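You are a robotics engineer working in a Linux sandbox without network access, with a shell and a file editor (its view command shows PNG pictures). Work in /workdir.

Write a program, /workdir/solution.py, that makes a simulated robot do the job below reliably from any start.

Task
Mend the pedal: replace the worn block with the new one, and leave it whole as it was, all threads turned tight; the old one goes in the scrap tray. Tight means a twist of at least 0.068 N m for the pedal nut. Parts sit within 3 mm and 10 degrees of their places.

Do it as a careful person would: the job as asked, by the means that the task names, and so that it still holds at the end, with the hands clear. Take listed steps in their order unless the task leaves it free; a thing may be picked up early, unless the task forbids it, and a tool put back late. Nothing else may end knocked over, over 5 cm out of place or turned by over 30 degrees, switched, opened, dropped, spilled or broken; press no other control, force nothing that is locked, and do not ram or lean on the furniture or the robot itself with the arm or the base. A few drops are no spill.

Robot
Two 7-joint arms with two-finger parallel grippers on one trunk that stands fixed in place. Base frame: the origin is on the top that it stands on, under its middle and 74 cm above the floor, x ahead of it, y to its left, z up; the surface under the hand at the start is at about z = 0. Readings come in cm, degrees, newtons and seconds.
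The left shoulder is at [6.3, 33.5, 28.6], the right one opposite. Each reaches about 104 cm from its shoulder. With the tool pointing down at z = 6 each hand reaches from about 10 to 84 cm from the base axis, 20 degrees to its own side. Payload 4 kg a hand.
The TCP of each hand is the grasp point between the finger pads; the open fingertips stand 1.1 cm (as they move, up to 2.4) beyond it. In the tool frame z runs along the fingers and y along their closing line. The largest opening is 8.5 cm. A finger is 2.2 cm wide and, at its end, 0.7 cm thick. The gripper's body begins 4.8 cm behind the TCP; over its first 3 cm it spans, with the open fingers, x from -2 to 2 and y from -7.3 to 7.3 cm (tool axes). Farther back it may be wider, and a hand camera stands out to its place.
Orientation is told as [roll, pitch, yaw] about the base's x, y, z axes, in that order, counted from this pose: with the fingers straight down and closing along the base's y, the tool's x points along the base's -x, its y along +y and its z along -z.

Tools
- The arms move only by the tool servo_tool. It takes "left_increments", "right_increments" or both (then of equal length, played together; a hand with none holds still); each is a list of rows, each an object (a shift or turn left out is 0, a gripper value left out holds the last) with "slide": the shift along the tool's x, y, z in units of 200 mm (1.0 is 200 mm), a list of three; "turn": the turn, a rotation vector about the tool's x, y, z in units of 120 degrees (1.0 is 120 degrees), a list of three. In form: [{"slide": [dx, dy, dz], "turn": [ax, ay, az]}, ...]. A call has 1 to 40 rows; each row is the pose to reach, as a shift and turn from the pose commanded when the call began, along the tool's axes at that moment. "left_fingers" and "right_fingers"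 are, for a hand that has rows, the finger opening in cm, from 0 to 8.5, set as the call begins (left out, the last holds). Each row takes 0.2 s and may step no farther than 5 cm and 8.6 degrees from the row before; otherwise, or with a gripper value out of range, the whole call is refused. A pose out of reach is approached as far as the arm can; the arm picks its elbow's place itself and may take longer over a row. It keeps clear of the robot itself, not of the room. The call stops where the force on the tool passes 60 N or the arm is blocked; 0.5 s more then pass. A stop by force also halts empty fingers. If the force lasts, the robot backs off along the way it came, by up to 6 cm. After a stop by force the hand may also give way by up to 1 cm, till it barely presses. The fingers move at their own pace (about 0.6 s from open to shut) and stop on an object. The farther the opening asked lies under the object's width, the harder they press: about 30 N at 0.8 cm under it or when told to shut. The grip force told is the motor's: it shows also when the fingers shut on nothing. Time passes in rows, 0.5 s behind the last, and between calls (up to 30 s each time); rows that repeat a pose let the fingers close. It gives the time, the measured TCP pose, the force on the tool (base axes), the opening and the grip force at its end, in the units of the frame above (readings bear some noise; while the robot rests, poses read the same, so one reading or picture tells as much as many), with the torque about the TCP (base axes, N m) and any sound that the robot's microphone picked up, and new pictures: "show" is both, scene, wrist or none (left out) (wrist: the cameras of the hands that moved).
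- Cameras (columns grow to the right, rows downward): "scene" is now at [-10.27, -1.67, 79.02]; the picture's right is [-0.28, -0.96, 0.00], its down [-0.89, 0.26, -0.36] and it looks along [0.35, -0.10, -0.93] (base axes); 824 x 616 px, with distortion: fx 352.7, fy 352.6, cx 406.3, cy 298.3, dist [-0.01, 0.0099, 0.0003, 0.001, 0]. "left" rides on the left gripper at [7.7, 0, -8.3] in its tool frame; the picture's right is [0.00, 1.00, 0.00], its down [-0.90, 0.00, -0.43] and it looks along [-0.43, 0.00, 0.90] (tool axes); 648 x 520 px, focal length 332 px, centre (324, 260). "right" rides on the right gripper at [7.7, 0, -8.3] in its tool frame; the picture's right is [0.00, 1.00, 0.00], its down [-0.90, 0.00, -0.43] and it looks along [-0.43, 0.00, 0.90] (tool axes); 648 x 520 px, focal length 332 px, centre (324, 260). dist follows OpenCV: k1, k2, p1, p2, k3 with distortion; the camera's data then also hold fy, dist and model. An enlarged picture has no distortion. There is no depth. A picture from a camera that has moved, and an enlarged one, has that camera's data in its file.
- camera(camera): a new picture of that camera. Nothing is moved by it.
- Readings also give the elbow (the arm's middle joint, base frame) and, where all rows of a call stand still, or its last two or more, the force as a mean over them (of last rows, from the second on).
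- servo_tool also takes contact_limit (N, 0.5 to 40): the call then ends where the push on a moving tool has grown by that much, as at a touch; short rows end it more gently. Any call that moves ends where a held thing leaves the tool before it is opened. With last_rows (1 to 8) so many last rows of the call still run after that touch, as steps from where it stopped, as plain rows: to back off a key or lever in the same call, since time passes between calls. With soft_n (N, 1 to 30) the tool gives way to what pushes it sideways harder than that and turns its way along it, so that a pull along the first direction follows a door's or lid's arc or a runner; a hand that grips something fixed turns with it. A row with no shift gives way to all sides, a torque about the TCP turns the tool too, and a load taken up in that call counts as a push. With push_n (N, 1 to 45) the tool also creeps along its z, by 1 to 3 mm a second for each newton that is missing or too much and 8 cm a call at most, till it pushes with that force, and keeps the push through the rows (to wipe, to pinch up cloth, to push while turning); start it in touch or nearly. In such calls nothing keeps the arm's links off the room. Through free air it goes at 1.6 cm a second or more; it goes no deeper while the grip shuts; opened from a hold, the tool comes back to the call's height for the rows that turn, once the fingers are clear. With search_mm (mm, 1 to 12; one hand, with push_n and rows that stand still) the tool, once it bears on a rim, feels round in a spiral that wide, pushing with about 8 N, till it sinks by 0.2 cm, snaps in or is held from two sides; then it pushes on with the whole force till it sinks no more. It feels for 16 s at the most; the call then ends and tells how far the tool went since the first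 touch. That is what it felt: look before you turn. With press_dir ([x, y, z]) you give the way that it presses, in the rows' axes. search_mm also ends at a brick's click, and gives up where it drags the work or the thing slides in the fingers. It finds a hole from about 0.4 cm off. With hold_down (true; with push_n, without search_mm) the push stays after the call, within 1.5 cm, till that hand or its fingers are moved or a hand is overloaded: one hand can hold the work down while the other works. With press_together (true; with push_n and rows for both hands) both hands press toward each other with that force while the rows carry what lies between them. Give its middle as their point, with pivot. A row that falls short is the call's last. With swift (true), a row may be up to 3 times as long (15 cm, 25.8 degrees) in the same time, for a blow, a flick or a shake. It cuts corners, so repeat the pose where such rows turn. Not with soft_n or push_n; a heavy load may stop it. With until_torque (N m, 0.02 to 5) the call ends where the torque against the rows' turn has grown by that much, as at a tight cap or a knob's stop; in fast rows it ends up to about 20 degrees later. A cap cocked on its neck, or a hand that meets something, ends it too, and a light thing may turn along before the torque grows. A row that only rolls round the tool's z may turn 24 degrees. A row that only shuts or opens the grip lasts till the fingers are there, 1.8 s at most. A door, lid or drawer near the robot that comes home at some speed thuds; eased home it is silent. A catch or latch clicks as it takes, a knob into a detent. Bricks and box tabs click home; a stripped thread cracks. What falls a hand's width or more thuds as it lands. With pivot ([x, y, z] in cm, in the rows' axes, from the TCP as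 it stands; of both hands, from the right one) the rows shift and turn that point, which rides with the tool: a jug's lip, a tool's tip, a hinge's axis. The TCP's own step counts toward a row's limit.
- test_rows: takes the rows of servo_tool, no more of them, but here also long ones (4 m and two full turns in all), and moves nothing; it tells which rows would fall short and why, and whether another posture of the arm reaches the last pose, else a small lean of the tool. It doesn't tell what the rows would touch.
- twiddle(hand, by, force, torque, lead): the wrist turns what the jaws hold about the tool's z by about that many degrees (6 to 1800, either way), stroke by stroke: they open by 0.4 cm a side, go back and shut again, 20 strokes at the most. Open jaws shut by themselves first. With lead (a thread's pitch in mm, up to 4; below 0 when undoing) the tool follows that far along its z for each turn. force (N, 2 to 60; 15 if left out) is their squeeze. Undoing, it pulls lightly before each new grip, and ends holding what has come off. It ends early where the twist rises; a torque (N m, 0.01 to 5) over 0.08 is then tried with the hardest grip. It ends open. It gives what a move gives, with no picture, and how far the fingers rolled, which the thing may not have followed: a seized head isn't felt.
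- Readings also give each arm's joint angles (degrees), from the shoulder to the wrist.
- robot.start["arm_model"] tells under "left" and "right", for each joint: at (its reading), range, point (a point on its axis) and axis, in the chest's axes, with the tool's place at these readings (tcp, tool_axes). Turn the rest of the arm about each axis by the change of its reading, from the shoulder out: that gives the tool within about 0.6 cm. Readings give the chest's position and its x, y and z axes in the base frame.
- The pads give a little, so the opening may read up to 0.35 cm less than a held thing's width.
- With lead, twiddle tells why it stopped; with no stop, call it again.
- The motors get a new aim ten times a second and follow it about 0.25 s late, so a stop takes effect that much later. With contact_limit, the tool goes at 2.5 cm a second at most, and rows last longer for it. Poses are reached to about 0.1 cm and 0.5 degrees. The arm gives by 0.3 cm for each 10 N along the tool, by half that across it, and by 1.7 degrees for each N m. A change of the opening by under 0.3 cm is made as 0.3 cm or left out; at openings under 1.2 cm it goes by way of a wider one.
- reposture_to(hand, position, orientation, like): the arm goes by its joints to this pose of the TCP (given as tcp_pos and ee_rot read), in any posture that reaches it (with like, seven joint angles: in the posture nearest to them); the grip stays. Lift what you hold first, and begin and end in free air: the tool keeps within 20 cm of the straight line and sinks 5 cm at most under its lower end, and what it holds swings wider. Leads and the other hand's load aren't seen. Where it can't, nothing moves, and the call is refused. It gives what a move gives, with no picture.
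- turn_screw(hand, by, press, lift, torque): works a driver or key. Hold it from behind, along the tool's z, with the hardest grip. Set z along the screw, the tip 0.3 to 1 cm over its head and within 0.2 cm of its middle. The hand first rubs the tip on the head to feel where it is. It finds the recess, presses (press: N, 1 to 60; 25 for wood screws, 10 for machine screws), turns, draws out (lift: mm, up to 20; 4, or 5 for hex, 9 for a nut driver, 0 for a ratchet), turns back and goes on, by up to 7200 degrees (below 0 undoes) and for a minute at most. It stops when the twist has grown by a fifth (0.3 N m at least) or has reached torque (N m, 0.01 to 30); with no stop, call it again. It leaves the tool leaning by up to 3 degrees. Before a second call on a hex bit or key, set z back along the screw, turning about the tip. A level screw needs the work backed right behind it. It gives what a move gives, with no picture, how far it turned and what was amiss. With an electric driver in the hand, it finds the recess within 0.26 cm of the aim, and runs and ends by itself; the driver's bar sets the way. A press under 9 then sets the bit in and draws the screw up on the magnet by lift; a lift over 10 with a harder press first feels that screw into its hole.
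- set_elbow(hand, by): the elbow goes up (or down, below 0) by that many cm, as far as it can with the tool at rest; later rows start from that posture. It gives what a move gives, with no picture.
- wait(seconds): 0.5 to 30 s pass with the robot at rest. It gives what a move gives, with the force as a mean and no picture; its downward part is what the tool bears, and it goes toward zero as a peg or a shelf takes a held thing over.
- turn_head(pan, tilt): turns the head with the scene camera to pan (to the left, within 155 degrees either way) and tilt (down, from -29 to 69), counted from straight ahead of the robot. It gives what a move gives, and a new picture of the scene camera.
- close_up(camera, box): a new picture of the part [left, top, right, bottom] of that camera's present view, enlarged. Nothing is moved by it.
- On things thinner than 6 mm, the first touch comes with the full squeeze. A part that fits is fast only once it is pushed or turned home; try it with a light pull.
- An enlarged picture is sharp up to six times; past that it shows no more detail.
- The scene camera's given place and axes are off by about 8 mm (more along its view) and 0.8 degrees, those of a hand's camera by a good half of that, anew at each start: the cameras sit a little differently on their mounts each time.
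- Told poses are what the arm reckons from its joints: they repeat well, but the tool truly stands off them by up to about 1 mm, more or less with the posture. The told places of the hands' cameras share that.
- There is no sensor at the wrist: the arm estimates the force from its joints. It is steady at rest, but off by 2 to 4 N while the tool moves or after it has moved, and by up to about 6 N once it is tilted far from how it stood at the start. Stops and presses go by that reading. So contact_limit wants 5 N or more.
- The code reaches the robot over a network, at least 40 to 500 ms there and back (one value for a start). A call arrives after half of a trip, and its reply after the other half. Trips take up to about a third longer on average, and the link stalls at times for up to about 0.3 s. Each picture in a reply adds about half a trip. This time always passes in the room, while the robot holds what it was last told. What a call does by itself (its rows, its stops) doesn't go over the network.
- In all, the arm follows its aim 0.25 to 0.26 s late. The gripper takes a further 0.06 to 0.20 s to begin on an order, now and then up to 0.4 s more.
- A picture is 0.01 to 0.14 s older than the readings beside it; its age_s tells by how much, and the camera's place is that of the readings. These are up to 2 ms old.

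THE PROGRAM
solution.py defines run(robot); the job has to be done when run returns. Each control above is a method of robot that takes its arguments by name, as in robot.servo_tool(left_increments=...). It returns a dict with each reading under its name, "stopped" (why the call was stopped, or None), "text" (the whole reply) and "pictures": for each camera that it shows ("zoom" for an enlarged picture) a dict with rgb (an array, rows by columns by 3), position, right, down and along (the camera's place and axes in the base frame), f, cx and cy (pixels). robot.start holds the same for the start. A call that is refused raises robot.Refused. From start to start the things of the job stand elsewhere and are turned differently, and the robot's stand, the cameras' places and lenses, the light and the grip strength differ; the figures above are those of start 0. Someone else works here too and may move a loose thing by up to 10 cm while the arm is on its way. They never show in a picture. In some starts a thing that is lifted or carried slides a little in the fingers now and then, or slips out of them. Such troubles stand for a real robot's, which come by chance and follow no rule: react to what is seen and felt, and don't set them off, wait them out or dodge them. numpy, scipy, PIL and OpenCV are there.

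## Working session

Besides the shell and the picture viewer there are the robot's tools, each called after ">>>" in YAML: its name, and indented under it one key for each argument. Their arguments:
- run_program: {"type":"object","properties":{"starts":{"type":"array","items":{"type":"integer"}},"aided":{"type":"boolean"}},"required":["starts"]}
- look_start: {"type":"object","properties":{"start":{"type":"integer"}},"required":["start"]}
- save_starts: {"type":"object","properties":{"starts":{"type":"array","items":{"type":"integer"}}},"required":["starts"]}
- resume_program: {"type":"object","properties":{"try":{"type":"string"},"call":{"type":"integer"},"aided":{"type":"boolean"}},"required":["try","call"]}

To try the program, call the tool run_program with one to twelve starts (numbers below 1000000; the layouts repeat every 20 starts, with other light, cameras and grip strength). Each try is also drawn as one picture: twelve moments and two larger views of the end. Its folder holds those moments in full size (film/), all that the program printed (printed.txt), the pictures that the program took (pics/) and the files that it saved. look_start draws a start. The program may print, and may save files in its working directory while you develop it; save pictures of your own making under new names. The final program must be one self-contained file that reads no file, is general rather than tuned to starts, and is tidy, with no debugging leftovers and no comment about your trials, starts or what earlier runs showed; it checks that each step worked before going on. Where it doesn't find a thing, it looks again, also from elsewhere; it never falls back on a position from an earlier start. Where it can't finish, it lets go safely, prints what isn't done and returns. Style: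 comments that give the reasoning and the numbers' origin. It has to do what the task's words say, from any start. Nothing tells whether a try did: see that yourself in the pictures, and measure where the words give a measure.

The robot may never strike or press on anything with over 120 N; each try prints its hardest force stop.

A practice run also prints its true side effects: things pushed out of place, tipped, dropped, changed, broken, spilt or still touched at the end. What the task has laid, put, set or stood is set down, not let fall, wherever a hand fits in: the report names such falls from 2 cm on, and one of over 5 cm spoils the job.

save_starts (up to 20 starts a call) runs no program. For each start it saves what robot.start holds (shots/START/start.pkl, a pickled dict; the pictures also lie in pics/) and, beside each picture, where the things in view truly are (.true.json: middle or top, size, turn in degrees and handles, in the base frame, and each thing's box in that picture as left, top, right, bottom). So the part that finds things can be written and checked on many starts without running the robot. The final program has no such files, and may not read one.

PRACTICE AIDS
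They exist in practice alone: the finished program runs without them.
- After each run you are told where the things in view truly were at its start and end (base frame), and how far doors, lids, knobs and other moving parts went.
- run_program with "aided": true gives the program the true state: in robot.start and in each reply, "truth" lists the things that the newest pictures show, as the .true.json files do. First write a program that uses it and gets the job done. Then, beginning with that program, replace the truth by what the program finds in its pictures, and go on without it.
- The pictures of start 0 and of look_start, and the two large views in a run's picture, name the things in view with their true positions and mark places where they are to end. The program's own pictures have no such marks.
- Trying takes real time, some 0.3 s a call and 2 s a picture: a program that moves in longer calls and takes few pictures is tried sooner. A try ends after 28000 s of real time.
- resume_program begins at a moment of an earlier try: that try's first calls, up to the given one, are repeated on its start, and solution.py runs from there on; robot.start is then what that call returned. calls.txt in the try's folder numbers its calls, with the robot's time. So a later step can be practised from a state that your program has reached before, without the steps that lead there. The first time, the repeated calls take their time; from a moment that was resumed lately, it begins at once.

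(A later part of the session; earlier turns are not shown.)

```bash
cd /workdir && sed -n 421,800p src/d_job.py
```

```text
        """Looks closely where a thing was; tells whether it is there."""
        if name in self.lying:
            kind, T = KINDS[name], self.lying.pop(name)
            # A fit that leans a little reaches a little too low, and that must not add up from look to look.
            place = ground_under(kind, T)
            level = self.grounded(place)
            result = self.examine(name, level if abs(level[2] - place[2]) < 0.4 else place, 1.5, T)
            if result.quality > GOOD_FIT:
                self.lying[name] = result.pose
        return name in self.lying

    def pick_out(self, view, name):
        """Examines what looks like a thing in a whole picture; tells whether it was found."""
        kind, masked, places = KINDS[name], view.hidden, []
        view.hidden = np.maximum(masked, view.cover(self.look_alikes(name)))
        radius = kind.width / 2 * view.f / (view.camera[2, 3] - self.pedal[2, 3])
        for pixel in blobs(view, kind.colour, radius, 30):
            def lying_at(z):
                return np.append(view.at_height(pixel, z + min(kind.height, 4) / 2)[:2], z)

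            places.append(self.grounded(lying_at(self.grounded(lying_at(self.board[2, 3]))[2])))
            # It may also lie on the pedal's base or top; a block may bridge to the tray, which is as high.
            for level, half in ((BASE_TOP, BOARD_HALF if name in BLOCKS else (4, 5)), (PLATE_TOP, (1.7, 4.6))):
                place = lying_at(self.pedal[2, 3] + level)
                places += [place] * bool(within(self.pedal, half, place))
        view.hidden = masked
        places = [place for place in places if place[0] > 4 and put(np.linalg.inv(self.leaflet), place)[0] < 0
                  and in_reach(np.array([*place[:2], 9, middle_yaw(place), 0]), 12)]
        best = Fit(None, 0, 0)
        for place in places[:12] + [self.on_pedal(0, ROD_TOP)] * (kind is PLATE):
            result = self.examine(name, place, max(1, np.ptp(kind.body, axis=0).max() / 2.5))
            best = max(best, result, key=attrgetter('quality'))
            if best.quality > 0.85:
                break
        if best.quality > GOOD_FIT + 0.1:
            self.lying[name] = best.pose
        return best.quality > GOOD_FIT + 0.1

    def search(self, name):
        """Looks for a thing from above, and from other places if need be; tells whether it was found."""
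        self.lying.pop(name, None)
        return any(self.pick_out(self.overview(offset, yaw), name) for offset, yaw in (
            ((0, 0), 0), ((4, 0), -180), ((0, 14), 0), ((0, -14), 0), ((8, 0), 0), ((-8, 0), -180)))

    def survey(self):
        """Notes where the tray and the new block are, and where else the wood is not bare."""
        view = self.overview()
        for name in ('tray', 'new block'):
            if name in (self.held, *self.seated):
                continue
            if not (self.see(name) or self.pick_out(view, name)):
                if not self.search(name):
                    raise Failed(f'the {name} is not to be found')
                view = self.overview()
        xs, ys = np.arange(-16, 14, 0.25), np.arange(-40, 40, 0.25)
        grid = put(self.board, box(xs, ys, [0])).reshape(len(xs), len(ys), 3)
        pixels = view.project(grid)
        light = sample(view.light, pixels)
        marks = abs(light - cv2.medianBlur(light, 5)) > 0.1                               # print
        marks |= cv2.morphologyEx(light, cv2.MORPH_GRADIENT, np.ones((3, 3))) > 0.3       # edges
        marks |= sample(view.colours['wood'], pixels) < 0.2
        marks &= sample(view.cover(self.loose_bodies('tray')), pixels) < 0.5
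        marks |= sample(np.maximum(view.hidden, view.cover(self.pedal_bodies())), pixels, outside=1) > 0.5
        DEV.bare(view, pixels, marks)  #dev
        self.marks = grid[marks][:, :2]

    # ------------------------------------------------------------------------------------- moving

    def hang(self, state):
        """How far the lowest point of the hand and its load is under the TCP."""
        points = hand_corners(self.hand.width)
        if self.held:
            points = np.vstack([points, put(self.in_hand, KINDS[self.held].body)])
        return state[2] - put(tool_pose(state), points)[:, 2].min()

    def route(self, goal):
        """Up, across 2 cm over the pedal, and down.  The hand crosses with its fingers straight
        down: tilted, it would swing the wrist wide."""
        here = self.hand.state
        across = np.linspace(here, goal, int(np.linalg.norm(goal[:2] - here[:2]) / 8) + 2)
        if np.linalg.norm(goal[:2] - here[:2]) > 5 or abs(goal[3] - here[3]) > 20:
            across[:, 4] = 0
        route = [here]
        for state in np.vstack([here, across, goal]):
            state[2] += headroom(state, self.pedal[2, 3] + PEDAL_TOP + 2 + max(self.hang(state), tip(0)) - state[2])
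            if min(np.abs(state - other).max() for other in (route[-1], goal)) > 0.6:
                route.append(state)
        return route[1:] + [goal]

    def travel(self, goal, fingers=None):
        hand = self.hand
        if abs(hand.tilt) < 5:
            hand.untangle()
        first, *rest = self.route(goal)
        if rest and fingers is not None and fingers > hand.width + 0.3:     # open only up in the air
            hand.move(first)
            hand.move(*rest, fingers=fingers)
        else:
            hand.move(first, *rest, fingers=fingers)
        hand.raise_elbow()

    def obstacles(self, level, *but):
        """Points on everything that stands out over a level."""
        bodies = [put(self.board, BOARD_BODY)] + self.pedal_bodies() + self.loose_bodies(*but)
        points = np.vstack([*map(walls, bodies), put(self.leaflet, LEAFLET_FACE)])
        return points[points[:, 2] > level + 0.3]

    # ------------------------------------------------------------------- picking up, setting down

    def best_grasp(self, name, tried):
        """The way to take a loose part, as grasp() wants it.  Room for the hand counts most; then
        a square, upright grip; one that can stand a tipped part up is worth more than both.
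        None if there is no room."""
        kind, T, options = KINDS[name], self.lying[name], []
        ground, tall = ground_under(kind, T), np.ptp(put(T, kind.body)[:, 2])
        points, steepest, least = self.obstacles(ground[2], name), -TILTS[0], 0.1
        if self.on_top(ground[2]):
            # Only a finger's corner fits between the rods and the axle, and it may graze them.
            points, steepest, least = np.vstack([put(self.pedal, POSTS), *self.seated_nuts()]), 45, -0.2
            points = points[points[:, 2] > ground[2] + 0.3]
        points = points[np.linalg.norm((points - ground)[:, :2], axis=1) < 25]
        tilts = np.arange(-steepest, steepest + 1, 7.5)
        lowers = (0, 2, 4) if name in BLOCKS and not on_end(T) else (0,)
        for yaw, tilt, shift, lower in product(range(-330, 90, 15), tilts, np.linspace(-0.7, 0.7, 5), lowers):
            # A tilted finger stands on one corner, and must not ride over what is thin.
            if abs(np.sin(np.radians(tilt))) * (1.1 + np.sign(tilt) * shift) > 0.3 * tall:
                continue
            state, squared = grasp(kind, T, yaw, tilt, shift, lower)
            if in_reach(state) and abs(state[3] - yaw) <= 15:
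                room = clearance(state, (opening_for(kind), kind.width), points)
                put_tilt, way = putting(kind, np.linalg.inv(tool_pose(state)) @ squared)
                merit = (10 * min(room, 0.2) + min(room, 1.2) + 0.2 * min(room, 3)
                         - abs(state[3] - middle_yaw(state)) / 500
                         - abs(squared_yaw(kind, T, state[3]) - state[3]) / 30 - abs(tilt) / 30
                         - abs(shift + 0.35 * (put_tilt > 45))      # near the corner that will be the lower one
                         + 2 * (way < tipping(kind, T)) - lower / 4
                         - sum(abs(state[3] - other[0]) < 20 and abs(tilt - other[1]) < 10 for other in tried))
                if room > least:
                    options.append((merit, state, shift, lower))
        barred = []
        for _, state, shift, lower in sorted(options, key=itemgetter(0), reverse=True):
            if not any(np.allclose(state[3:], other) for other in barred):
                if self.hand.can_follow(self.route(state + (0, 0, self.over(kind, T, state), 0, 0)) + [state]):
                    print('   grasp', name, np.round(state, 1), shift, lower, 'merit %.1f' % _)  #dev
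                    return *state[3:], shift, lower
                barred.append(state[3:])
        return None

    def over(self, kind, T, state):
        """The rise from a grasp that brings the fingertips 1.5 cm over the part."""
        return put(T, kind.body)[:, 2].max() + 1.5 + self.hang(state) - state[2]

    def sits_square(self):
        """Whether the held part stands upright in the fingers, with enough of it between them."""
        kind = KINDS[self.held]
        across, _, along = put(self.in_hand, (0, 0, kind.grip)) - (0, 0, tip(kind.width))
        lean, leeway = (3, 0.3) if kind in SMALL else (17, 1.2)
        return abs(upright_tilt(self.in_hand)) < lean and max(abs(across), abs(along)) < leeway

    def hold(self, name, T):
        """Notes that the part at T is now in the fingers, whose jaws have centred it."""
        self.held, self.in_hand, self.hand.holding = name, np.linalg.inv(self.hand.pose) @ T, True
        self.in_hand[1, 3] = 0
        # A nut that is held by its corners reads wider.
        self.square = self.sits_square() and -0.35 < self.hand.width - KINDS[name].width < 0.1 * KINDS[name].width
        self.lying.pop(name, None)
        self.seated.discard(name)

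    def hold_nothing(self):
        self.held, self.hand.holding = None, False

    def close_on(self, name, T, least, most):
        """Shuts the fingers on a part at T; tells whether they stopped between these shares of its width."""
        self.hand.grip(0)
        DEV.say('closed on ' + name)  #dev
        if least < self.hand.width / KINDS[name].width < most:
            self.hold(name, T)
        return bool(self.held)

    def release(self):
        kind = KINDS[self.held]
        self.hold_nothing()
        self.hand.grip(NUT_OPENING if kind is NUT else kind.width + 1)

    def try_grasp(self, name, way):
        """Goes for a loose part in this way; tells whether it is in the hand and lifted."""
        kind, hand = KINDS[name], self.hand
        state, T = grasp(kind, self.lying[name], *way)
        # Someone may move it meanwhile, so look on arriving and again just over it.
        for farther in (7, 0):
            goal = state + (0, 0, self.over(kind, T, state), 0, 0)
            goal[2] += headroom(goal, farther)
            if np.abs(hand.state - goal)[[0, 1, 3, 4]].max() > 3:
                self.travel(goal, fingers=opening_for(kind))
            else:
                hand.move(goal, fingers=opening_for(kind), contact_limit=15)
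            if not self.see(name):
                return False
            state, T = grasp(kind, self.lying[name], *way)
            if abs(state[3] - way[0]) > 20:
                return False
        hand.move(state + (0, 0, self.over(kind, T, state) - 0.8, 0, 0))
        ground = ground_under(kind, T)[2]
        if self.on_top(ground):
            lowest = self.on_pedal(0, PLATE_TOP + 0.12)[2] + self.hang(state) if kind in SMALL else 0
            hand.feel(max(state[2], lowest), pace=0.25, over=state)
        elif state[2] - self.hang(state) > ground + 0.5:
            hand.feel(state[2], pace=0.5, over=state)
        else:
            # What lies low is taken with the fingertips on the ground, which also tells its true height.
            touching = ground + self.hang(state)
            if not hand.feel(touching + 0.9, pace=0.5, over=state):
                hand.feel(touching - 1, over=state)
            error = hand.place[2] - touching
            DEV.say('touched ground, error %.2f' % error)  #dev
            T[2, 3] += error * (abs(error) < 0.35)
        astride = hand.place[2] - self.hang(hand.state) < put(T, kind.body)[:, 2].max() - 0.1
        if astride and self.close_on(name, T, 0.45, 1.35):         # a tipped cap is only half as wide
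            # Only what comes up freely is loose.
            if not hand.feel(hand.place[2] + 2.5, pace=0.4):
                return True
            self.hold_nothing()
        hand.grip(opening_for(kind))
        hand.rise(3, pace=1)
        return False

    def pick_up(self, name):
        """Takes a part from wherever it is: from where it lies, else from its seat."""
        if self.held == name:
            return
        if self.held:
            self.put_aside()
        tried = []
        for _ in range(8):
            if name in self.seated or not (name in self.lying or self.search(name)):
                if self.take_off(name):
                    return
                self.seated.discard(name)
                continue
            way = self.best_grasp(name, tried)
            if (not way or len(tried) > 1) and (self.move_by_ends(name) or self.drag(name)):
                tried = []
            elif way:
                tried.append(way)
                if self.try_grasp(name, way):
                    return
            else:
                self.make_room(name)
        raise Failed(f'the {name} could not be picked up')

    def move_by_ends(self, name):
        """Carries a lying block into the open by its ends, which takes no room at its sides.
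        Tells whether there was room for that; the block then has to be looked for."""
        T, laid = self.lying[name], name + ' by its ends'
        if name not in BLOCKS or abs(T[2, 2]) > 0.2:
            return False
        del self.lying[name]
        self.lying[laid] = resting(KINDS[laid], ground_under(KINDS[name], T), heading(T[:3, 2]) + 90)
        try:
            way = self.best_grasp(laid, [])
            if not way:
                self.lying[name] = T
            elif self.try_grasp(laid, way):
                self.put_aside()
        finally:
            self.lying.pop(laid, None)
        return bool(way)

    def ways_out(self, name, points):
        """The shifts by which a part can slide to level ground where the jaws have room, the best first."""
        kind, T = KINDS[name], self.lying[name]
        body, tray = put(T, kind.body), put(self.lying['tray'], TRAY_BODY)
        rim, marks = outline_of(body), cKDTree(self.marks[outside(body, self.marks) > 0.5])
        others = self.pedal_bodies() + self.loose_bodies(name, 'tray') + [put(self.leaflet, LEAFLET_FACE)]
        others = [other for other in others if other[:, 2].max() > body[:, 2].min() + 0.2]
        grasps = np.unique([grasp(kind, T, yaw)[0].round(2) for yaw in range(-315, 90, 45)], axis=0)

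        def gap(footprint):
            to_tray = outside(tray, footprint) * np.sign(outside(tray, rim.mean(0)))    # from within or without
            to_arm = np.linalg.norm(footprint.mean(0) - LEFT_SHOULDER[:2]) - LEFT_ROOM
            return min(*[outside(other, footprint).min() for other in others], to_tray.min(), to_arm)

        ways, level = [], self.grounded(body)[:, 2].max()
        for angle in range(0, 360, 20):
            rough = 0
            for length in np.arange(1.5, 14, 1.5):
                shift = length * turn('z', angle)[:, 0]
                footprint, ground = rim + shift[:2], self.grounded(body + shift)[:, 2]
                if gap(footprint) < min(gap(rim) - 0.2, 0.3) or ground.max() > level:
                    break
                rough += 0.15 * (marks.query(footprint)[0].min() < 0.5)     # a mark may be a ridge
                merit = 0.3 * min(gap(footprint), 2) - 2 * np.ptp(ground) - rough - abs(length - 4) / 15
                ways += [(merit + min(clearance(state, [opening_for(kind)], points), 1.5), shift, state)
                         for state in np.add(grasps, (*shift, 0, 0)) if in_reach(state)]
        ways.sort(key=itemgetter(0), reverse=True)
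        yield from (shift for _, shift, state in ways[:40] if self.hand.can_follow(self.route(state)))

    def drag(self, name):
        """Presses on a hemmed-in part with shut fingertips and pulls it toward the open, for rubber
        grips better than wood.  Tells whether there was room for that."""
        hand, kind, T = self.hand, KINDS[name], self.lying[name]
        body, ground = put(T, kind.body), ground_under(kind, T)
        if self.on_top(ground[2]) or np.ptp(body[:, 2]) > 7:
            return False
        top, points, options = np.append(ground[:2], body[:, 2].max()), self.obstacles(ground[2], name), []
        for yaw, tilt in product(range(-330, 90, 15), (0, -15, 15, -30, 30)):
            state = np.array([0, 0, 0, yaw, tilt], float)
            state[:3] = top - put(tool_pose(state), (-1.1 * np.sign(tilt), 0, tip(0)))      # its lower corner
            room = clearance(state, [0], points)
            if room > 0.1 and in_reach(state):
                options.append((min(room, 1.5) - abs(tilt) / 30 - abs(yaw - middle_yaw(state)) / 500, state))
        states = [state for _, state in sorted(options, key=itemgetter(0), reverse=True)[:12]]
        ways = (np.linspace(state, state + (*shift, 0, 0), 6)
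                for shift in self.ways_out(name, points) for state in states)
        for way in ways:
            if (in_reach(way[-1]) and all(clearance(state, [0], points) > 0.1 for state in way)
                    and hand.can_follow(self.route(way[0]) + [way[-1]])):
                start, change = way[0], way[-1] - way[0]
                self.travel(start + (0, 0, headroom(start, 8), 0, 0), fingers=0)
                if not hand.feel(start[2] + 1, pace=0.5, over=start):
                    hand.feel(ground[2] + self.hang(start) - 0.5, over=start)
                DEV.say('DRAG %s by %s' % (name, change[:2].round(1)), name.split()[-1])  #dev
                hand.follow([hand.state + change], pace=0.4, push_n=6, press_dir=hand.down(), contact_limit=20)
                hand.rise(start[2] + 4 - hand.place[2], pace=1)
                self.lying[name] = pose(change[:3]) @ T
                self.see(name)
                DEV.say('DRAGGED', name.split()[-1])  #dev
                return True
        return False

    def make_room(self, name):
        """Puts away the nearest other part that may be in the hand's way."""
        gaps = {other: np.linalg.norm((T - self.lying[name])[:2, 3]) for other, T in self.lying.items()
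                if other not in (name, 'tray', 'worn block')}
        other = min(gaps, key=gaps.get, default=None)
        way = other and gaps[other] < 12 and self.best_grasp(other, [])
        if not way:
            raise Failed(f'there is no room to grasp the {name}')
        if self.try_grasp(other, way):
            self.put_aside()

    def state_for(self, place, yaw, tilt):
        """The state in which the held part stands on a place, or the fingers do if they reach lower."""
        state = np.array([0, 0, 0, yaw, tilt], float)
        state[:3] = place - ground_under(KINDS[self.held], tool_pose(state) @ self.in_hand)
        state[2] = max(state[2], place[2] + self.hang(state))
        return state

    def putting_state(self, place, yaw):
        return self.state_for(place, yaw, putting(KINDS[self.held], self.in_hand)[0])

    def held_at(self, place, yaw):
        """The state for putting the held part on a place, and its body there."""
        state = self.putting_state(place, yaw)
        return state, put(tool_pose(state) @ self.in_hand, KINDS[self.held].body)

    def best_spot(self, name, options):
        """The cheapest of these (cost, place, state) where the hand has ample room, else just enough."""
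        points, options = self.obstacles(self.board[2, 3]), sorted(options, key=itemgetter(0))
        room = cache(lambda k: clearance(options[k][2], [opening_for(KINDS[name])], points))
        barred = []
        for need, margin in ((2, 3), (1, 3), (0.5, 0)):
            for k, (_, place, state) in enumerate(options):
                if (in_reach(state, -margin) and room(k) > need
                        and not any(np.abs(state - other).max() < 2.5 for other in barred)):
                    if self.hand.can_follow(self.route(state)):
                        print('   spot for', name, np.round(state, 1), 'need', need)  #dev
                        return place, state[3]
                    barred.append(state)
        raise Failed(f'there is no place to put the {name}')

    def bare_spot(self, name, part_at, marks):
        """Near the pedal, well away from the tall new block, with bare wood under part and fingers."""
        kind, opening = KINDS[name], opening_for(KINDS[name])
        tree = cKDTree(np.vstack([marks] + [outline_of(body) for body in self.loose_bodies()]))
        places = self.grounded(put(self.board, box(np.arange(-10, 10), np.arange(-36, 37), [0])))
        places = places[(tree.query(places[:, :2])[0] > kind.width / 2 + 0.4) & (places[:, 2] < self.board[2, 3] + 0.1)
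                        & (np.linalg.norm(places[:, :2] - LEFT_SHOULDER[:2], axis=1) > LEFT_ROOM)]
        cost = np.linalg.norm(places - self.pedal[:3, 3], axis=1)
        for other, T in self.lying.items():
```

```bash
cd /workdir && sed -n 801,1170p src/d_job.py
```

```text
            if other != 'tray' and 'new block' in (name, other):
                cost += 2 * np.maximum(12 - np.linalg.norm(places - T[:3, 3], axis=1), 0)
        options = []
        for yaw in range(-300, 90, 30):
            state, part = part_at(np.zeros(3), yaw)
            fingers = put(tool_pose(state), box((-1.1, 1.1), (-opening / 2 - 1, opening / 2 + 1), [tip(opening)]))
            bare = tree.query(places[:, None, :2] + np.vstack([outline_of(part), outline_of(fingers)]))[0].min(1)
            # A part comes back when its grip was poor, and that may have been the spot's fault.
            again = sum(6 * (np.linalg.norm(places - place, axis=1) < 5) + 4 * (abs(nearest(yaw, was, 180) - was) < 20)
                        for other, place, was in self.used if other == name)
            costs = cost + again + 10 * np.maximum(1.2 - bare, 0)
            options += [(costs[k] + abs(yaw - middle_yaw(places[k])) / 50,
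                         places[k], state + (*places[k], 0, 0)) for k in np.flatnonzero(bare > 0.4)]
        return self.best_spot(name, options)

    def spot_aside(self):
        """A place for the held part; as long as the plate is on the pedal, room is kept for it."""
        def plate_at(place, yaw):
            state, T = grasp(PLATE, resting(PLATE, place, yaw), yaw)
            return state, put(T, PLATE_BODY)

        if 'end plate' in self.seated and 'worn block' in self.seated:
            with suppress(Failed):
                kept = resting(PLATE, *self.bare_spot('end plate', plate_at, self.marks))
                kept = put(kept, box(np.arange(-5, 5.1, 0.5), np.arange(-3.5, 3.6, 0.5), [0]))
                return self.bare_spot(self.held, self.held_at, np.vstack([self.marks, kept[:, :2]]))
        return self.bare_spot(self.held, self.held_at, self.marks)

    def spot_in_tray(self):
        """As near to the tray's middle as the arm can reach."""
        tray, options = self.lying['tray'], []
        for yaw in nearest(heading(tray[:3, 0]), 0, 90) + np.arange(-270, 91, 90):
            state, part = self.held_at(np.zeros(3), yaw)
            for place in put(tray, box(np.arange(-3.5, 4, 0.5), np.arange(-3, 3.5, 0.5), [TRAY_FLOOR])):
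                if within(tray, np.subtract(TRAY_INSIDE, 0.7), part + place).all():
                    options.append((np.linalg.norm(place - tray[:3, 3]) + abs(yaw - middle_yaw(place)) / 100,
                                    place, state + (*place, 0, 0)))
        return self.best_spot(self.held, options)

    def set_down(self, place, yaw):
        """Puts the held part down by feel and looks how it lies; tells whether the way was free."""
        name, hand = self.held, self.hand
        self.travel(self.putting_state(place, yaw) + (0, 0, 3.5, 0, 0))
        doubt = 0.8 if self.see_held() else 2           # how far it may hang lower than thought
        state = self.putting_state(place, yaw)
        hand.move(state + (0, 0, 2.8, 0, 0))
        if hand.feel(state[2] + doubt, pace=0.5, over=state) or not hand.feel(state[2] - doubt - 0.4, over=state):
            hand.rise(2)
            return False
        DEV.say('set down ' + name)  #dev
        kind, T = KINDS[name], hand.pose @ self.in_hand
        self.release()
        self.lying[name] = resting(kind, place, yaw, tipping(kind, T))
        self.used.append((name, place, yaw))
        hand.rise(self.over(kind, T, hand.state) + 1, pace=1)
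        self.see(name)
        return True

    def put_aside(self):
        for _ in range(3):
            if self.set_down(*self.spot_aside()):
                return
            self.survey()
        raise Failed(f'the {self.held} could not be put down')

    # ------------------------------------------------------------------------------- on the pedal

    def work_yaw(self):
        """The jaws close across the pedal, where there is room for the fingers."""
        return nearest(heading(self.pedal[:3, 0]) - 90, middle_yaw(self.pedal[:3, 3]), 180)

    def hover(self, y, opening=None, yaw=None):
        """Brings the hand and its load over a place on the pedal, and looks where that is now."""
        for _ in range(4):
            state = np.array([*self.on_pedal(y, PEDAL_TOP + 1.5), self.work_yaw() if yaw is None else yaw, 0])
            state[2] += max(self.hang(state), tip(0))
            self.travel(state, opening)
            if self.see_pedal():
                return
        raise Failed('the pedal does not stay put')

    def take_off(self, name):
        """Takes a part off its seat; tells whether there was one."""
        kind, hand, (y, foot) = KINDS[name], self.hand, self.seats[name]
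        if kind is NUT:
            return self.unscrew(name)
        for _ in range(2):
            self.hover(y, kind.width + 1.2)
            T = resting(kind, self.on_pedal(y, foot), self.work_yaw())
            state = grasp(kind, T, self.work_yaw())[0]
            hand.move(np.array([*state[:2], hand.place[2] - 0.6, *state[3:]]))
            # Anything of another width would be the pedal itself.
            if not hand.feel(state[2], pace=0.5, limit=8, over=state) and self.close_on(name, T, 0.86, 1.1):
                hand.rise(ROD_TOP - foot + 1.5, pace=0.6 if kind.height > 5 else 0.25)
                DEV.say('lifted ' + name, name.split()[-1], 'body')  #dev
                return True
            hand.grip(kind.width + 1.2)
        return False

    def on_nut(self, y, foot, yaw):
        """The state for gripping the nut at y whose foot is that high: tips just over its foot."""
        return np.array([*self.on_pedal(y, foot + 0.08 + tip(1)), yaw, 0])

    def roll_back(self, state):
        """Lets go of a nut, rolls back, and mends the hand's place if it has crept."""
        hand = self.hand
        rise = state[2] - hand.place[2]
        hand.roll(state[3] - hand.yaw, rise if abs(rise) > 0.1 else 0, NUT_OPENING)
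        if np.linalg.norm(hand.place - state[:3]) > 0.12 or abs(hand.yaw - state[3]) > 3:
            DEV.say('   back, off %s' % np.round(hand.state - state, 2))  #dev
            hand.move(state + (0, 0, 0.4, 0, 0))
            hand.move(state)

    def nut_is_free(self):
        """A lift of 0.2 cm pulls with 7 N at a nut that holds; the pedal would tip at 10 N."""
        hand = self.hand
        z, force = hand.place[2], hand.force[2]
        hand.play([((0, 0, -0.2), (0, 0, 0))] * 3)
        print('      pull dz %.2f dF %.1f' % (hand.place[2] - z, hand.force[2] - force))  #dev
        if hand.place[2] - z > 0.1 and not hand.feel(hand.place[2] + 0.6):
            return True
        hand.play([((0, 0, 0.2), (0, 0, 0))])
        return False

    def unscrew(self, name):
        """Tells whether there was a nut; if so, it ends in the hand."""
        hand, y = self.hand, self.seats[name][0]
        self.hover(y, NUT_OPENING)
        # Any yaw will do: the jaws slide round till they meet the flats.
        state = self.on_nut(y, PLATE_TOP, nearest(heading(self.pedal[:3, 0]), middle_yaw(hand.place) - STROKE / 2, 60))
        hand.move(np.array([*state[:2], hand.place[2], *state[3:]]))
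        hand.move(state + (0, 0, 1.8, 0, 0))
        if hand.feel(state[2], pace=0.4, limit=8, over=state):
            return False
        for stroke in range(1, 21):
            hand.roll(STROKE, LEAD, fingers=0)
            if not 0.85 < hand.width < 1.25:
                hand.grip(NUT_OPENING)
                return False
            # The rod stands 0.7 over the plate: the first four turns cannot free a nut that was home.
            if stroke * LEAD > 0.4 or name not in self.seated:
                on_rod = resting(NUT, self.on_pedal(y, min(PLATE_TOP + stroke * LEAD, ROD_TOP)), hand.yaw)
                in_hand = np.linalg.inv(hand.pose) @ on_rod
                if self.nut_is_free():
                    DEV.say('   undone in %d' % stroke, 'nut')  #dev
                    self.hold(name, hand.pose @ in_hand)
                    hand.rise(1.5, pace=0.5)
                    return True
            state[2] += LEAD * (stroke * LEAD < 0.65)
            self.roll_back(state)
        raise Failed(f'the {name} does not come off')

    def offer(self, yaw=None, shift=(0, 0)):
        """Holds the part just over its rod or axle, and gives the height at which the two would
        meet; or None, if the part has slid in the fingers."""
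        hand, y = self.hand, self.seats[self.held][0]
        self.hover(y, yaw=yaw)
        if not self.see_held():
            return None
        if yaw is None:
            yaw = self.work_yaw() - np.degrees(np.arctan2(-self.in_hand[1, 0], -self.in_hand[0, 0]))
        aim = self.state_for(self.on_pedal(y, ROD_TOP) + (*shift, 0), yaw, upright_tilt(self.in_hand))
        aim[2] = self.on_pedal(y, ROD_TOP)[2] + self.in_hand[2, 3]
        hand.move(aim + (0, 0, 1.0, 0, 0))
        hand.move(aim + (0, 0, 0.4, 0, 0))
        return aim[2]

    def slide_on(self):
        """Puts the held part on its seat and lets go; tells whether it went home."""
        hand, name, kind = self.hand, self.held, KINDS[self.held]
        top = self.offer()
        if top is None:
            return False
        # The long block may slide in the fingers on its way down, but nothing can stop it half way.
        home, leeway = top - ROD_TOP + self.seats[name][1], 0.7 if kind is BLOCK else 0.3
        hand.heard = ''
        hand.feel(home - 0.5)
        DEV.say('lowered %s: over home %.2f' % (name, hand.place[2] - home), name.split()[-1], 'body')  #dev
        for _ in range(2):
            if hand.place[2] - home > leeway:
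                # The holes have little play, and rubber doesn't slide down a chamfer by itself.
                # Once the part is on the rod, feeling round would only drag the pedal.
                search = {'search_mm': 4} if top - hand.place[2] < 1 else {}
                hand.play([((0, 0, 0), (0, 0, 0))] * 2, push_n=6 if search else 10, press_dir=hand.down(), **search)
                DEV.say('searched %s: over home %.2f' % (name, hand.place[2] - home), name.split()[-1], 'body')  #dev
                hand.feel(home - 0.5)
        DEV.say('seated %s: over home %.2f' % (name, hand.place[2] - home), name.split()[-1], 'body')  #dev
        if abs(hand.place[2] - home) > leeway:
            hand.rise(top + 1.5 - hand.place[2], pace=0.4)
            return False
        self.release()
        self.seated.add(name)
        hand.rise(3, pace=1)
        if kind is CAP:
            # It snaps in at 12 to 14 N.  Held by its sides it would slide in the fingers first.
            self.touch_top(0, PEDAL_TOP, limit=18)
            return 'snap' in hand.heard
        return True

    def start_thread(self):
        """Turns the held nut on its rod under a light push; tells whether it has caught."""
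        hand, first = self.hand, 270
        for shift in ((0, 0), (0.15, 0), (-0.15, 0), (0, 0.15), (0, -0.15)):
            top = self.offer(middle_yaw(self.pedal[:3, 3]) + first / 2, shift)
            if top is None:
                break
            hand.feel(top - 0.6)
            DEV.say('   offered nut, sunk %.2f' % (top - hand.place[2]), 'nut')  #dev
            hand.roll(-first, push_n=4, pivot=[float(v) for v in self.in_hand[:3, 3]])
            DEV.say('   started, sunk %.2f' % (top - hand.place[2]), 'nut')  #dev
            if not self.nut_is_free():
                return True
        return False

    def run_down(self, y):
        """Turns a nut on till its flats prise the jaws apart; tells whether they did."""
        hand = self.hand
        for stroke in range(1, 21):
            yaw = nearest(hand.yaw, middle_yaw(hand.place) + STROKE / 2, 60)
            self.roll_back(self.on_nut(y, PLATE_TOP + 0.05, yaw))
            # It takes 6.5 turns in all.  Near the end, short steps keep the jaws from jumping a corner.
            steps = 1 if stroke < 9 else 9
            for step in range(steps):
                hand.roll(-STROKE / steps, -LEAD / steps, fingers=None if step else 0.5)
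                if not 0.85 < hand.width < PRISED:
                    DEV.say('   tighten %d/%d twist %.2f grip %.0f' % (stroke, step, hand.twist, hand.reply['right_gripper_force']), 'nut', 'body')  #dev
                    return hand.width >= PRISED
        return False

    def tighten(self, y, twist):
        """Turns a seated nut on with the hardest grip; tells whether the wrist measured this twist."""
        hand = self.hand
        # Prised jaws have slid 11 to 31 degrees round the nut, so this brings them back to its flats.
        self.roll_back(self.on_nut(y, PLATE_TOP + 0.05, hand.yaw + 20))
        hand.read(self.robot.twiddle(hand='right', by=120, torque=twist, lead=10 * PITCH))
        DEV.say('   TWIDDLE %s %s' % (twist, [l[:44] for l in hand.reply['text'].split('\n') if l.startswith(('fingers', 'strokes', 'stopped', 'heard'))]), 'nut', 'body')  #dev
        return 'rose to the torque' in (hand.reply['stopped'] or '')

    def screw_on(self):
        """Screws the held nut down; tells whether it is seated and tight."""
        hand, name, y = self.hand, self.held, self.seats[self.held][0]
        if not self.start_thread():
            return False
        self.hold_nothing()
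        self.seated.add(name)
        tight = self.run_down(y) and any(self.tighten(y, twist) for twist in TWISTS)
        hand.grip(NUT_OPENING)
        hand.rise(2.5, pace=1)
        # A nut that has jammed on a crossed thread stands higher.
        if tight and abs(self.touch_top(y, PLATE_TOP + NUT.height)) < 0.2:
            return True
        self.seated.discard(name)
        self.unscrew(name)
        return False

    # ----------------------------------------------------------------------------------- in order

    def back_off(self):
        """Lifts the hand clear of whatever it was doing."""
        hand = self.hand
        if not self.held and hand.width < 4:
            hand.grip(hand.width + 0.8)
        hand.feel(max(hand.place[2] + 1, self.pedal[2, 3] + PEDAL_TOP + 2 + self.hang(hand.state)), pace=0.5, limit=10)

    def persist(self, step, name):
        """Repeats a step till it tells that it has worked; a part that slips away is looked for."""
        failures = 0
        for _ in range(12):
            try:
                if failures:
                    self.back_off()
                if failures and self.held:      # a fresh look and a fresh grip may help
                    self.survey()
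                    self.put_aside()
                if step(name):
                    return
            except Dropped:
                DEV.say('DROPPED ' + name)  #dev
                self.fallen.add(self.held)
                self.hold_nothing()
                self.hand.rest()
            except (Failed, self.robot.Refused):
                DEV.trouble()  #dev
                failures += 1
                if failures == 3:
                    raise
        raise Failed(f'the {name} cannot be got to its place')

    def in_tray(self, name):
        return within(self.lying['tray'], TRAY_INSIDE, put(self.lying[name], KINDS[name].body)).all()

    def strip(self, name):
        self.survey()
        self.pick_up(name)
        self.put_aside()
        return True

    def scrap(self, name):
        self.survey()
        # If it has fallen, even into the tray, there is one attempt to take it up and set it down.
        if name in self.fallen:
            self.fallen.remove(name)
        elif name not in (self.held, *self.seated) and (self.see(name) or self.search(name)) and self.in_tray(name):
            return True
        self.pick_up(name)
        place, yaw = self.spot_in_tray()
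        self.travel(self.putting_state(place + (0, 0, 10), yaw))
        return self.see('tray') and self.set_down(*self.spot_in_tray()) and name in self.lying and self.in_tray(name)

    def refit(self, name):
        self.pick_up(name)
        if self.see_held() and (self.screw_on() if KINDS[name] is NUT else self.slide_on()):
            return True
        # Whatever was amiss, a fresh grip from the board is the cure.
        if self.held:
            self.put_aside()
        return False

    def inspect(self):
        """A last look at the pedal: brass and red have to show where the nuts and the cap belong."""
        self.hover(0, WIDEST)
        view = self.look(put(self.pedal, FRAME_BODY[FRAME_BODY[:, 2] > PLATE_TOP] * (1.3, 1.2, 1)))
        for name in ('first nut', 'second nut', 'cap'):
            kind = KINDS[name]
            crown = lathe([(share * kind.width, 0.8 * kind.height) for share in (0.1, 0.2, 0.3)])
            pixels = view.project(crown + self.on_pedal(*self.seats[name]))
            if sample(view.colours[kind.colour], pixels[None]).mean() < 0.3:
                raise Failed(f'the {name} is not seen on its seat')

    def do(self):
        self.spot_pedal()
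        self.park_left_hand()
        if not any(self.calibrate() for _ in range(3)):
            raise Failed('the pedal could not be measured')
        while self.to_do:
            step, name = self.to_do[0]
            self.persist(step, name)
            del self.to_do[0]
        self.inspect()
        self.persist(self.scrap, 'worn block')      # it has to be there still
        self.overview()

    def give_up(self):
        """Sets down what is held, if need be just where the hand is, and lifts the hand clear."""
        hand = self.hand
        with suppress(Failed, self.robot.Refused):
            self.back_off()
            if self.held:
                self.put_aside()
        with suppress(Failed, self.robot.Refused):
            if self.held:
                hand.feel(self.hang(hand.state) - 0.5, pace=0.3)
                self.release()
        self.hold_nothing()
        self.back_off()


def run(robot):
    job = Job(robot)
    try:
        job.do()
        print('The pedal is mended.')
    except Exception as failure:            # whatever it was, the hand has to end empty and clear
        DEV.trouble()  #dev
        print(f'Stopped: {failure}.')
        print('Not done:', *[f'{step.__name__} the {name},' for step, name in job.to_do], 'the last check.')
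        if job.pedal is not None:
            with suppress(Failed, robot.Refused):
                job.give_up()
    DEV.end()  #dev
```

>>> run_program:
  starts: [8,11,13,16,2,5]
  aided: true

```text
start 8: the program ran to its end; ended at 2128 s after 971 calls; force stops 0; side effects: none; picture: runs/048_start8/film.png
truly, at the start (base frame, cm): rubber block middle [33.5, 6.3, 9.4], turned -90.0 degrees; new block middle [38.7, 19.0, 4.7], turned 76.0 degrees; end plate middle [33.5, 3.0, 13.3], turned -90.0 degrees; pedal nut middle [33.5, 6.3, 14.0], turned -90.0 degrees; pedal nut middle [33.5, -0.3, 14.0], turned -90.0 degrees; pedal cap middle [33.5, 3.0, 14.2], turned -90.0 degrees; worn block middle [33.5, -0.3, 9.4], turned -90.0 degrees; ped scrap top [33.0, -13.5, 1.3], turned -90.0 degrees; scrap tray middle [33.0, -13.5, 2.3], turned -90.0 degrees; pedal body middle [33.5, 3.0, 7.5], turned -90.0 degrees; pedal leaflet middle [56.0, 8.9, 13.3], turned -94.0 degrees; pedal board middle [33.0, 3.0, 0.8], turned -90.0 degrees
truly, at the end (base frame, cm): rubber block middle [33.6, 6.3, 9.4], turned -90.0 degrees; new block middle [38.7, 19.0, 4.7], turned 76.0 degrees; end plate middle [28.1, 17.0, 1.1], turned -89.0 degrees; pedal nut middle [27.1, 23.1, 1.5], turned 60.0 degrees; pedal nut middle [25.1, 11.1, 1.5], turned 150.0 degrees; pedal cap middle [33.0, 30.0, 0.7], turned -89.0 degrees; worn block middle [34.0, -13.1, 2.5], turned -68.0 degrees; ped scrap top [33.6, -13.0, 1.3], turned -90.0 degrees; pedal leaflet middle [56.0, 8.9, 13.3], turned -94.0 degrees; pedal body middle [33.6, 3.0, 7.5], turned -90.0 degrees; pedal board middle [33.0, 3.0, 0.8], turned -90.0 degrees; scrap tray middle [33.6, -13.0, 2.3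], turned -90.0 degrees
The pedal is fine

start 11: the program ran to its end; ended at 716 s after 379 calls; force stops 0; side effects: none; picture: runs/048_start11/film.png
truly, at the start (base frame, cm): rubber block middle [23.5, 11.3, 9.4], turned -90.0 degrees; new block middle [31.2, 17.9, 4.7], turned 37.0 degrees; end plate middle [23.5, 8.0, 13.3], turned -90.0 degrees; pedal nut middle [23.5, 11.3, 14.0], turned -90.0 degrees; pedal nut middle [23.5, 4.7, 14.0], turned -90.0 degrees; pedal cap middle [23.5, 8.0, 14.2], turned -90.0 degrees; worn block middle [23.5, 4.7, 9.4], turned -90.0 degrees; ped scrap top [23.0, -8.5, 1.3], turned -90.0 degrees; pedal leaflet middle [51.1, 3.3, 13.3], turned -86.0 degrees; scrap tray middle [23.0, -8.5, 2.3], turned -90.0 degrees; pedal body middle [23.5, 8.0, 7.5], turned -90.0 degrees; pedal board middle [23.0, 8.0, 0.8], turned -90.0 degrees
truly, at the end (base frame, cm): rubber block middle [23.5, 11.3, 9.4], turned -90.0 degrees; new block middle [31.2, 17.9, 4.7], turned 37.0 degrees; end plate middle [18.0, 21.1, 1.1], turned -120.0 degrees; pedal nut middle [28.9, 25.5, 1.5], turned -180.0 degrees; pedal nut middle [28.9, 28.9, 1.5], turned -180.0 degrees; pedal cap middle [23.0, 27.0, 1.6], turned -120.0 degrees; worn block middle [29.8, 8.1, 3.8], turned 0.0 degrees; ped scrap top [23.0, -8.5, 1.3], turned -90.0 degrees; pedal body middle [23.5, 8.0, 7.5], turned -90.0 degrees; pedal board middle [23.0, 8.0, 0.8], turned -90.0 degrees; pedal leaflet middle [51.1, 3.3, 13.3], turned -86.0 degrees; scrap tray middle [23.0, -8.5, 2.3], turned -90.0 degrees
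Stopped it found no way there; nothing moved

start 13: the program ran to its end; ended at 790 s after 450 calls; force stops 0; side effects: ped worn was dropped, not set down; picture: runs/048_start13/film.png
truly, at the start (base frame, cm): rubber block middle [28.5, 11.3, 9.4], turned -90.0 degrees; new block middle [36.4, 25.0, 4.7], turned -55.0 degrees; end plate middle [28.5, 8.0, 13.3], turned -90.0 degrees; pedal nut middle [28.5, 11.3, 14.0], turned -90.0 degrees; pedal nut middle [28.5, 4.7, 14.0], turned -90.0 degrees; pedal cap middle [28.5, 8.0, 14.2], turned -90.0 degrees; worn block middle [28.5, 4.7, 9.4], turned -90.0 degrees; ped scrap top [28.0, -8.5, 1.3], turned -90.0 degrees; pedal leaflet middle [51.1, 2.9, 13.3], turned -92.0 degrees; scrap tray middle [28.0, -8.5, 2.3], turned -90.0 degrees; pedal body middle [28.5, 8.0, 7.5], turned -90.0 degrees; pedal board middle [28.0, 8.0, 0.8], turned -90.0 degrees
truly, at the end (base frame, cm): rubber block middle [28.5, 11.3, 9.4], turned -90.0 degrees; new block middle [36.4, 25.0, 4.7], turned -55.0 degrees; end plate middle [22.9, 22.0, 1.1], turned -60.0 degrees; pedal nut middle [30.2, -18.0, 0.6], turned 0.0 degrees; pedal nut middle [33.9, 19.0, 1.5], turned -120.0 degrees; pedal cap middle [23.9, 27.9, 1.6], turned -90.0 degrees; worn block middle [27.7, -7.2, 2.5], turned 1.0 degrees; ped scrap top [27.7, -7.3, 1.3], turned -89.0 degrees; pedal leaflet middle [51.1, 2.9, 13.3], turned -92.0 degrees; pedal body middle [28.5, 8.0, 7.5], turned -90.0 degrees; pedal board middle [28.0, 8.0, 0.8], turned -90.0 degrees; scrap tray middle [27.7, -7.3, 2.3], turned -89.0 degrees
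solution.py:1475: UserWarning: Gimbal lock detected. Setting third angle to zero since it is not possible to uniquely determine all angles.
  doubt = 0.8 if self.see_held() else 2           # how far it may hang lower than thought
The pedal is fine

start 16: the program ran to its end; ended at 547 s after 246 calls; force stops 0; side effects: none; picture: runs/048_start16/film.png
truly, at the start (base frame, cm): rubber block middle [23.5, 1.3, 9.4], turned -90.0 degrees; new block middle [30.7, -4.2, 4.7], turned 109.0 degrees; end plate middle [23.5, -2.0, 13.3], turned -90.0 degrees; pedal nut middle [23.5, 1.3, 14.0], turned -90.0 degrees; pedal nut middle [23.5, -5.3, 14.0], turned -90.0 degrees; pedal cap middle [23.5, -2.0, 14.2], turned -90.0 degrees; worn block middle [23.5, -5.3, 9.4], turned -90.0 degrees; ped scrap top [23.0, -18.5, 1.3], turned -90.0 degrees; pedal leaflet middle [48.2, -5.8, 13.3], turned -90.0 degrees; pedal body middle [23.5, -2.0, 7.5], turned -90.0 degrees; scrap tray middle [23.0, -18.5, 2.3], turned -90.0 degrees; pedal board middle [23.0, -2.0, 0.8], turned -90.0 degrees
truly, at the end (base frame, cm): rubber block middle [23.6, 1.3, 9.4], turned -90.0 degrees; new block middle [30.8, -4.2, 4.7], turned 107.0 degrees; end plate middle [18.0, 10.2, 1.1], turned -90.0 degrees; pedal nut middle [20.1, 16.1, 1.5], turned -31.0 degrees; pedal nut middle [26.1, 15.1, 1.5], turned 59.0 degrees; pedal cap middle [29.1, 10.1, 1.6], turned -180.0 degrees; worn block middle [31.1, -1.4, 3.2], turned -180.0 degrees; ped scrap top [23.0, -18.5, 1.3], turned -90.0 degrees; pedal body middle [23.6, -2.0, 7.5], turned -90.0 degrees; pedal board middle [23.0, -2.0, 0.8], turned -90.0 degrees; pedal leaflet middle [48.2, -5.8, 13.3], turned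 -90.0 degrees; scrap tray middle [23.0, -18.5, 2.3], turned -90.0 degrees
Stopped it found no way there; nothing moved

start 2: the program ran to its end; ended at 782 s after 347 calls; force stops 0; side effects: none; picture: runs/048_start2/film.png
truly, at the start (base frame, cm): rubber block middle [28.5, 6.3, 9.4], turned -90.0 degrees; new block middle [35.2, 3.7, 4.7], turned 100.0 degrees; end plate middle [28.5, 3.0, 13.3], turned -90.0 degrees; pedal nut middle [28.5, 6.3, 14.0], turned -90.0 degrees; pedal nut middle [28.5, -0.3, 14.0], turned -90.0 degrees; pedal cap middle [28.5, 3.0, 14.2], turned -90.0 degrees; worn block middle [28.5, -0.3, 9.4], turned -90.0 degrees; ped scrap top [28.0, -13.5, 1.3], turned -90.0 degrees; pedal leaflet middle [53.2, 8.8, 13.3], turned -100.0 degrees; scrap tray middle [28.0, -13.5, 2.3], turned -90.0 degrees; pedal body middle [28.5, 3.0, 7.5], turned -90.0 degrees; pedal board middle [28.0, 3.0, 0.8], turned -90.0 degrees
truly, at the end (base frame, cm): rubber block middle [28.5, 6.3, 9.4], turned -90.0 degrees; new block middle [35.2, 3.7, 4.7], turned 100.0 degrees; end plate middle [22.7, 13.9, 1.1], turned -61.0 degrees; pedal nut middle [32.6, 22.0, 1.5], turned -91.0 degrees; pedal nut middle [28.6, 21.0, 1.5], turned -150.0 degrees; pedal cap middle [33.8, 16.0, 1.6], turned -151.0 degrees; worn block middle [22.5, -1.3, 3.9], turned 90.0 degrees; ped scrap top [28.0, -13.5, 1.3], turned -90.0 degrees; pedal body middle [28.5, 3.0, 7.5], turned -90.0 degrees; pedal board middle [28.0, 3.0, 0.8], turned -90.0 degrees; scrap tray middle [28.0, -13.5, 2.3], turned -90.0 degrees; pedal leaflet middle [53.2, 8.8, 13.3], turned -100.0 degrees
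Stopped the worn block cannot be got to its place

start 5: the program ran to its end; ended at 793 s after 439 calls; force stops 0; side effects: ped worn was dropped, not set down; picture: runs/048_start5/film.png
truly, at the start (base frame, cm): rubber block middle [28.5, 11.3, 9.4], turned -90.0 degrees; new block middle [34.3, 16.7, 4.7], turned 158.0 degrees; end plate middle [28.5, 8.0, 13.3], turned -90.0 degrees; pedal nut middle [28.5, 11.3, 14.0], turned -90.0 degrees; pedal nut middle [28.5, 4.7, 14.0], turned -90.0 degrees; pedal cap middle [28.5, 8.0, 14.2], turned -90.0 degrees; worn block middle [28.5, 4.7, 9.4], turned -90.0 degrees; ped scrap top [28.0, -8.5, 1.3], turned -90.0 degrees; pedal leaflet middle [53.2, 6.1, 13.3], turned -87.0 degrees; pedal body middle [28.5, 8.0, 7.5], turned -90.0 degrees; scrap tray middle [28.0, -8.5, 2.3], turned -90.0 degrees; pedal board middle [28.0, 8.0, 0.8], turned -90.0 degrees
truly, at the end (base frame, cm): rubber block middle [28.5, 11.3, 9.4], turned -90.0 degrees; new block middle [34.3, 16.7, 4.7], turned 158.0 degrees; end plate middle [23.0, 25.1, 1.1], turned -120.0 degrees; pedal nut middle [34.0, 29.0, 1.5], turned 180.0 degrees; pedal nut middle [28.0, 27.0, 1.5], turned 180.0 degrees; pedal cap middle [20.0, 16.0, 1.6], turned 0.0 degrees; worn block middle [28.8, -8.5, 5.1], turned -90.0 degrees; ped scrap top [28.0, -8.5, 1.3], turned -90.0 degrees; pedal body middle [28.5, 8.0, 7.5], turned -90.0 degrees; pedal leaflet middle [53.2, 6.1, 13.3], turned -87.0 degrees; pedal board middle [28.0, 8.0, 0.8], turned -90.0 degrees; scrap tray middle [28.0, -8.5, 2.3], turned -90.0 degrees
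The pedal is fine
```

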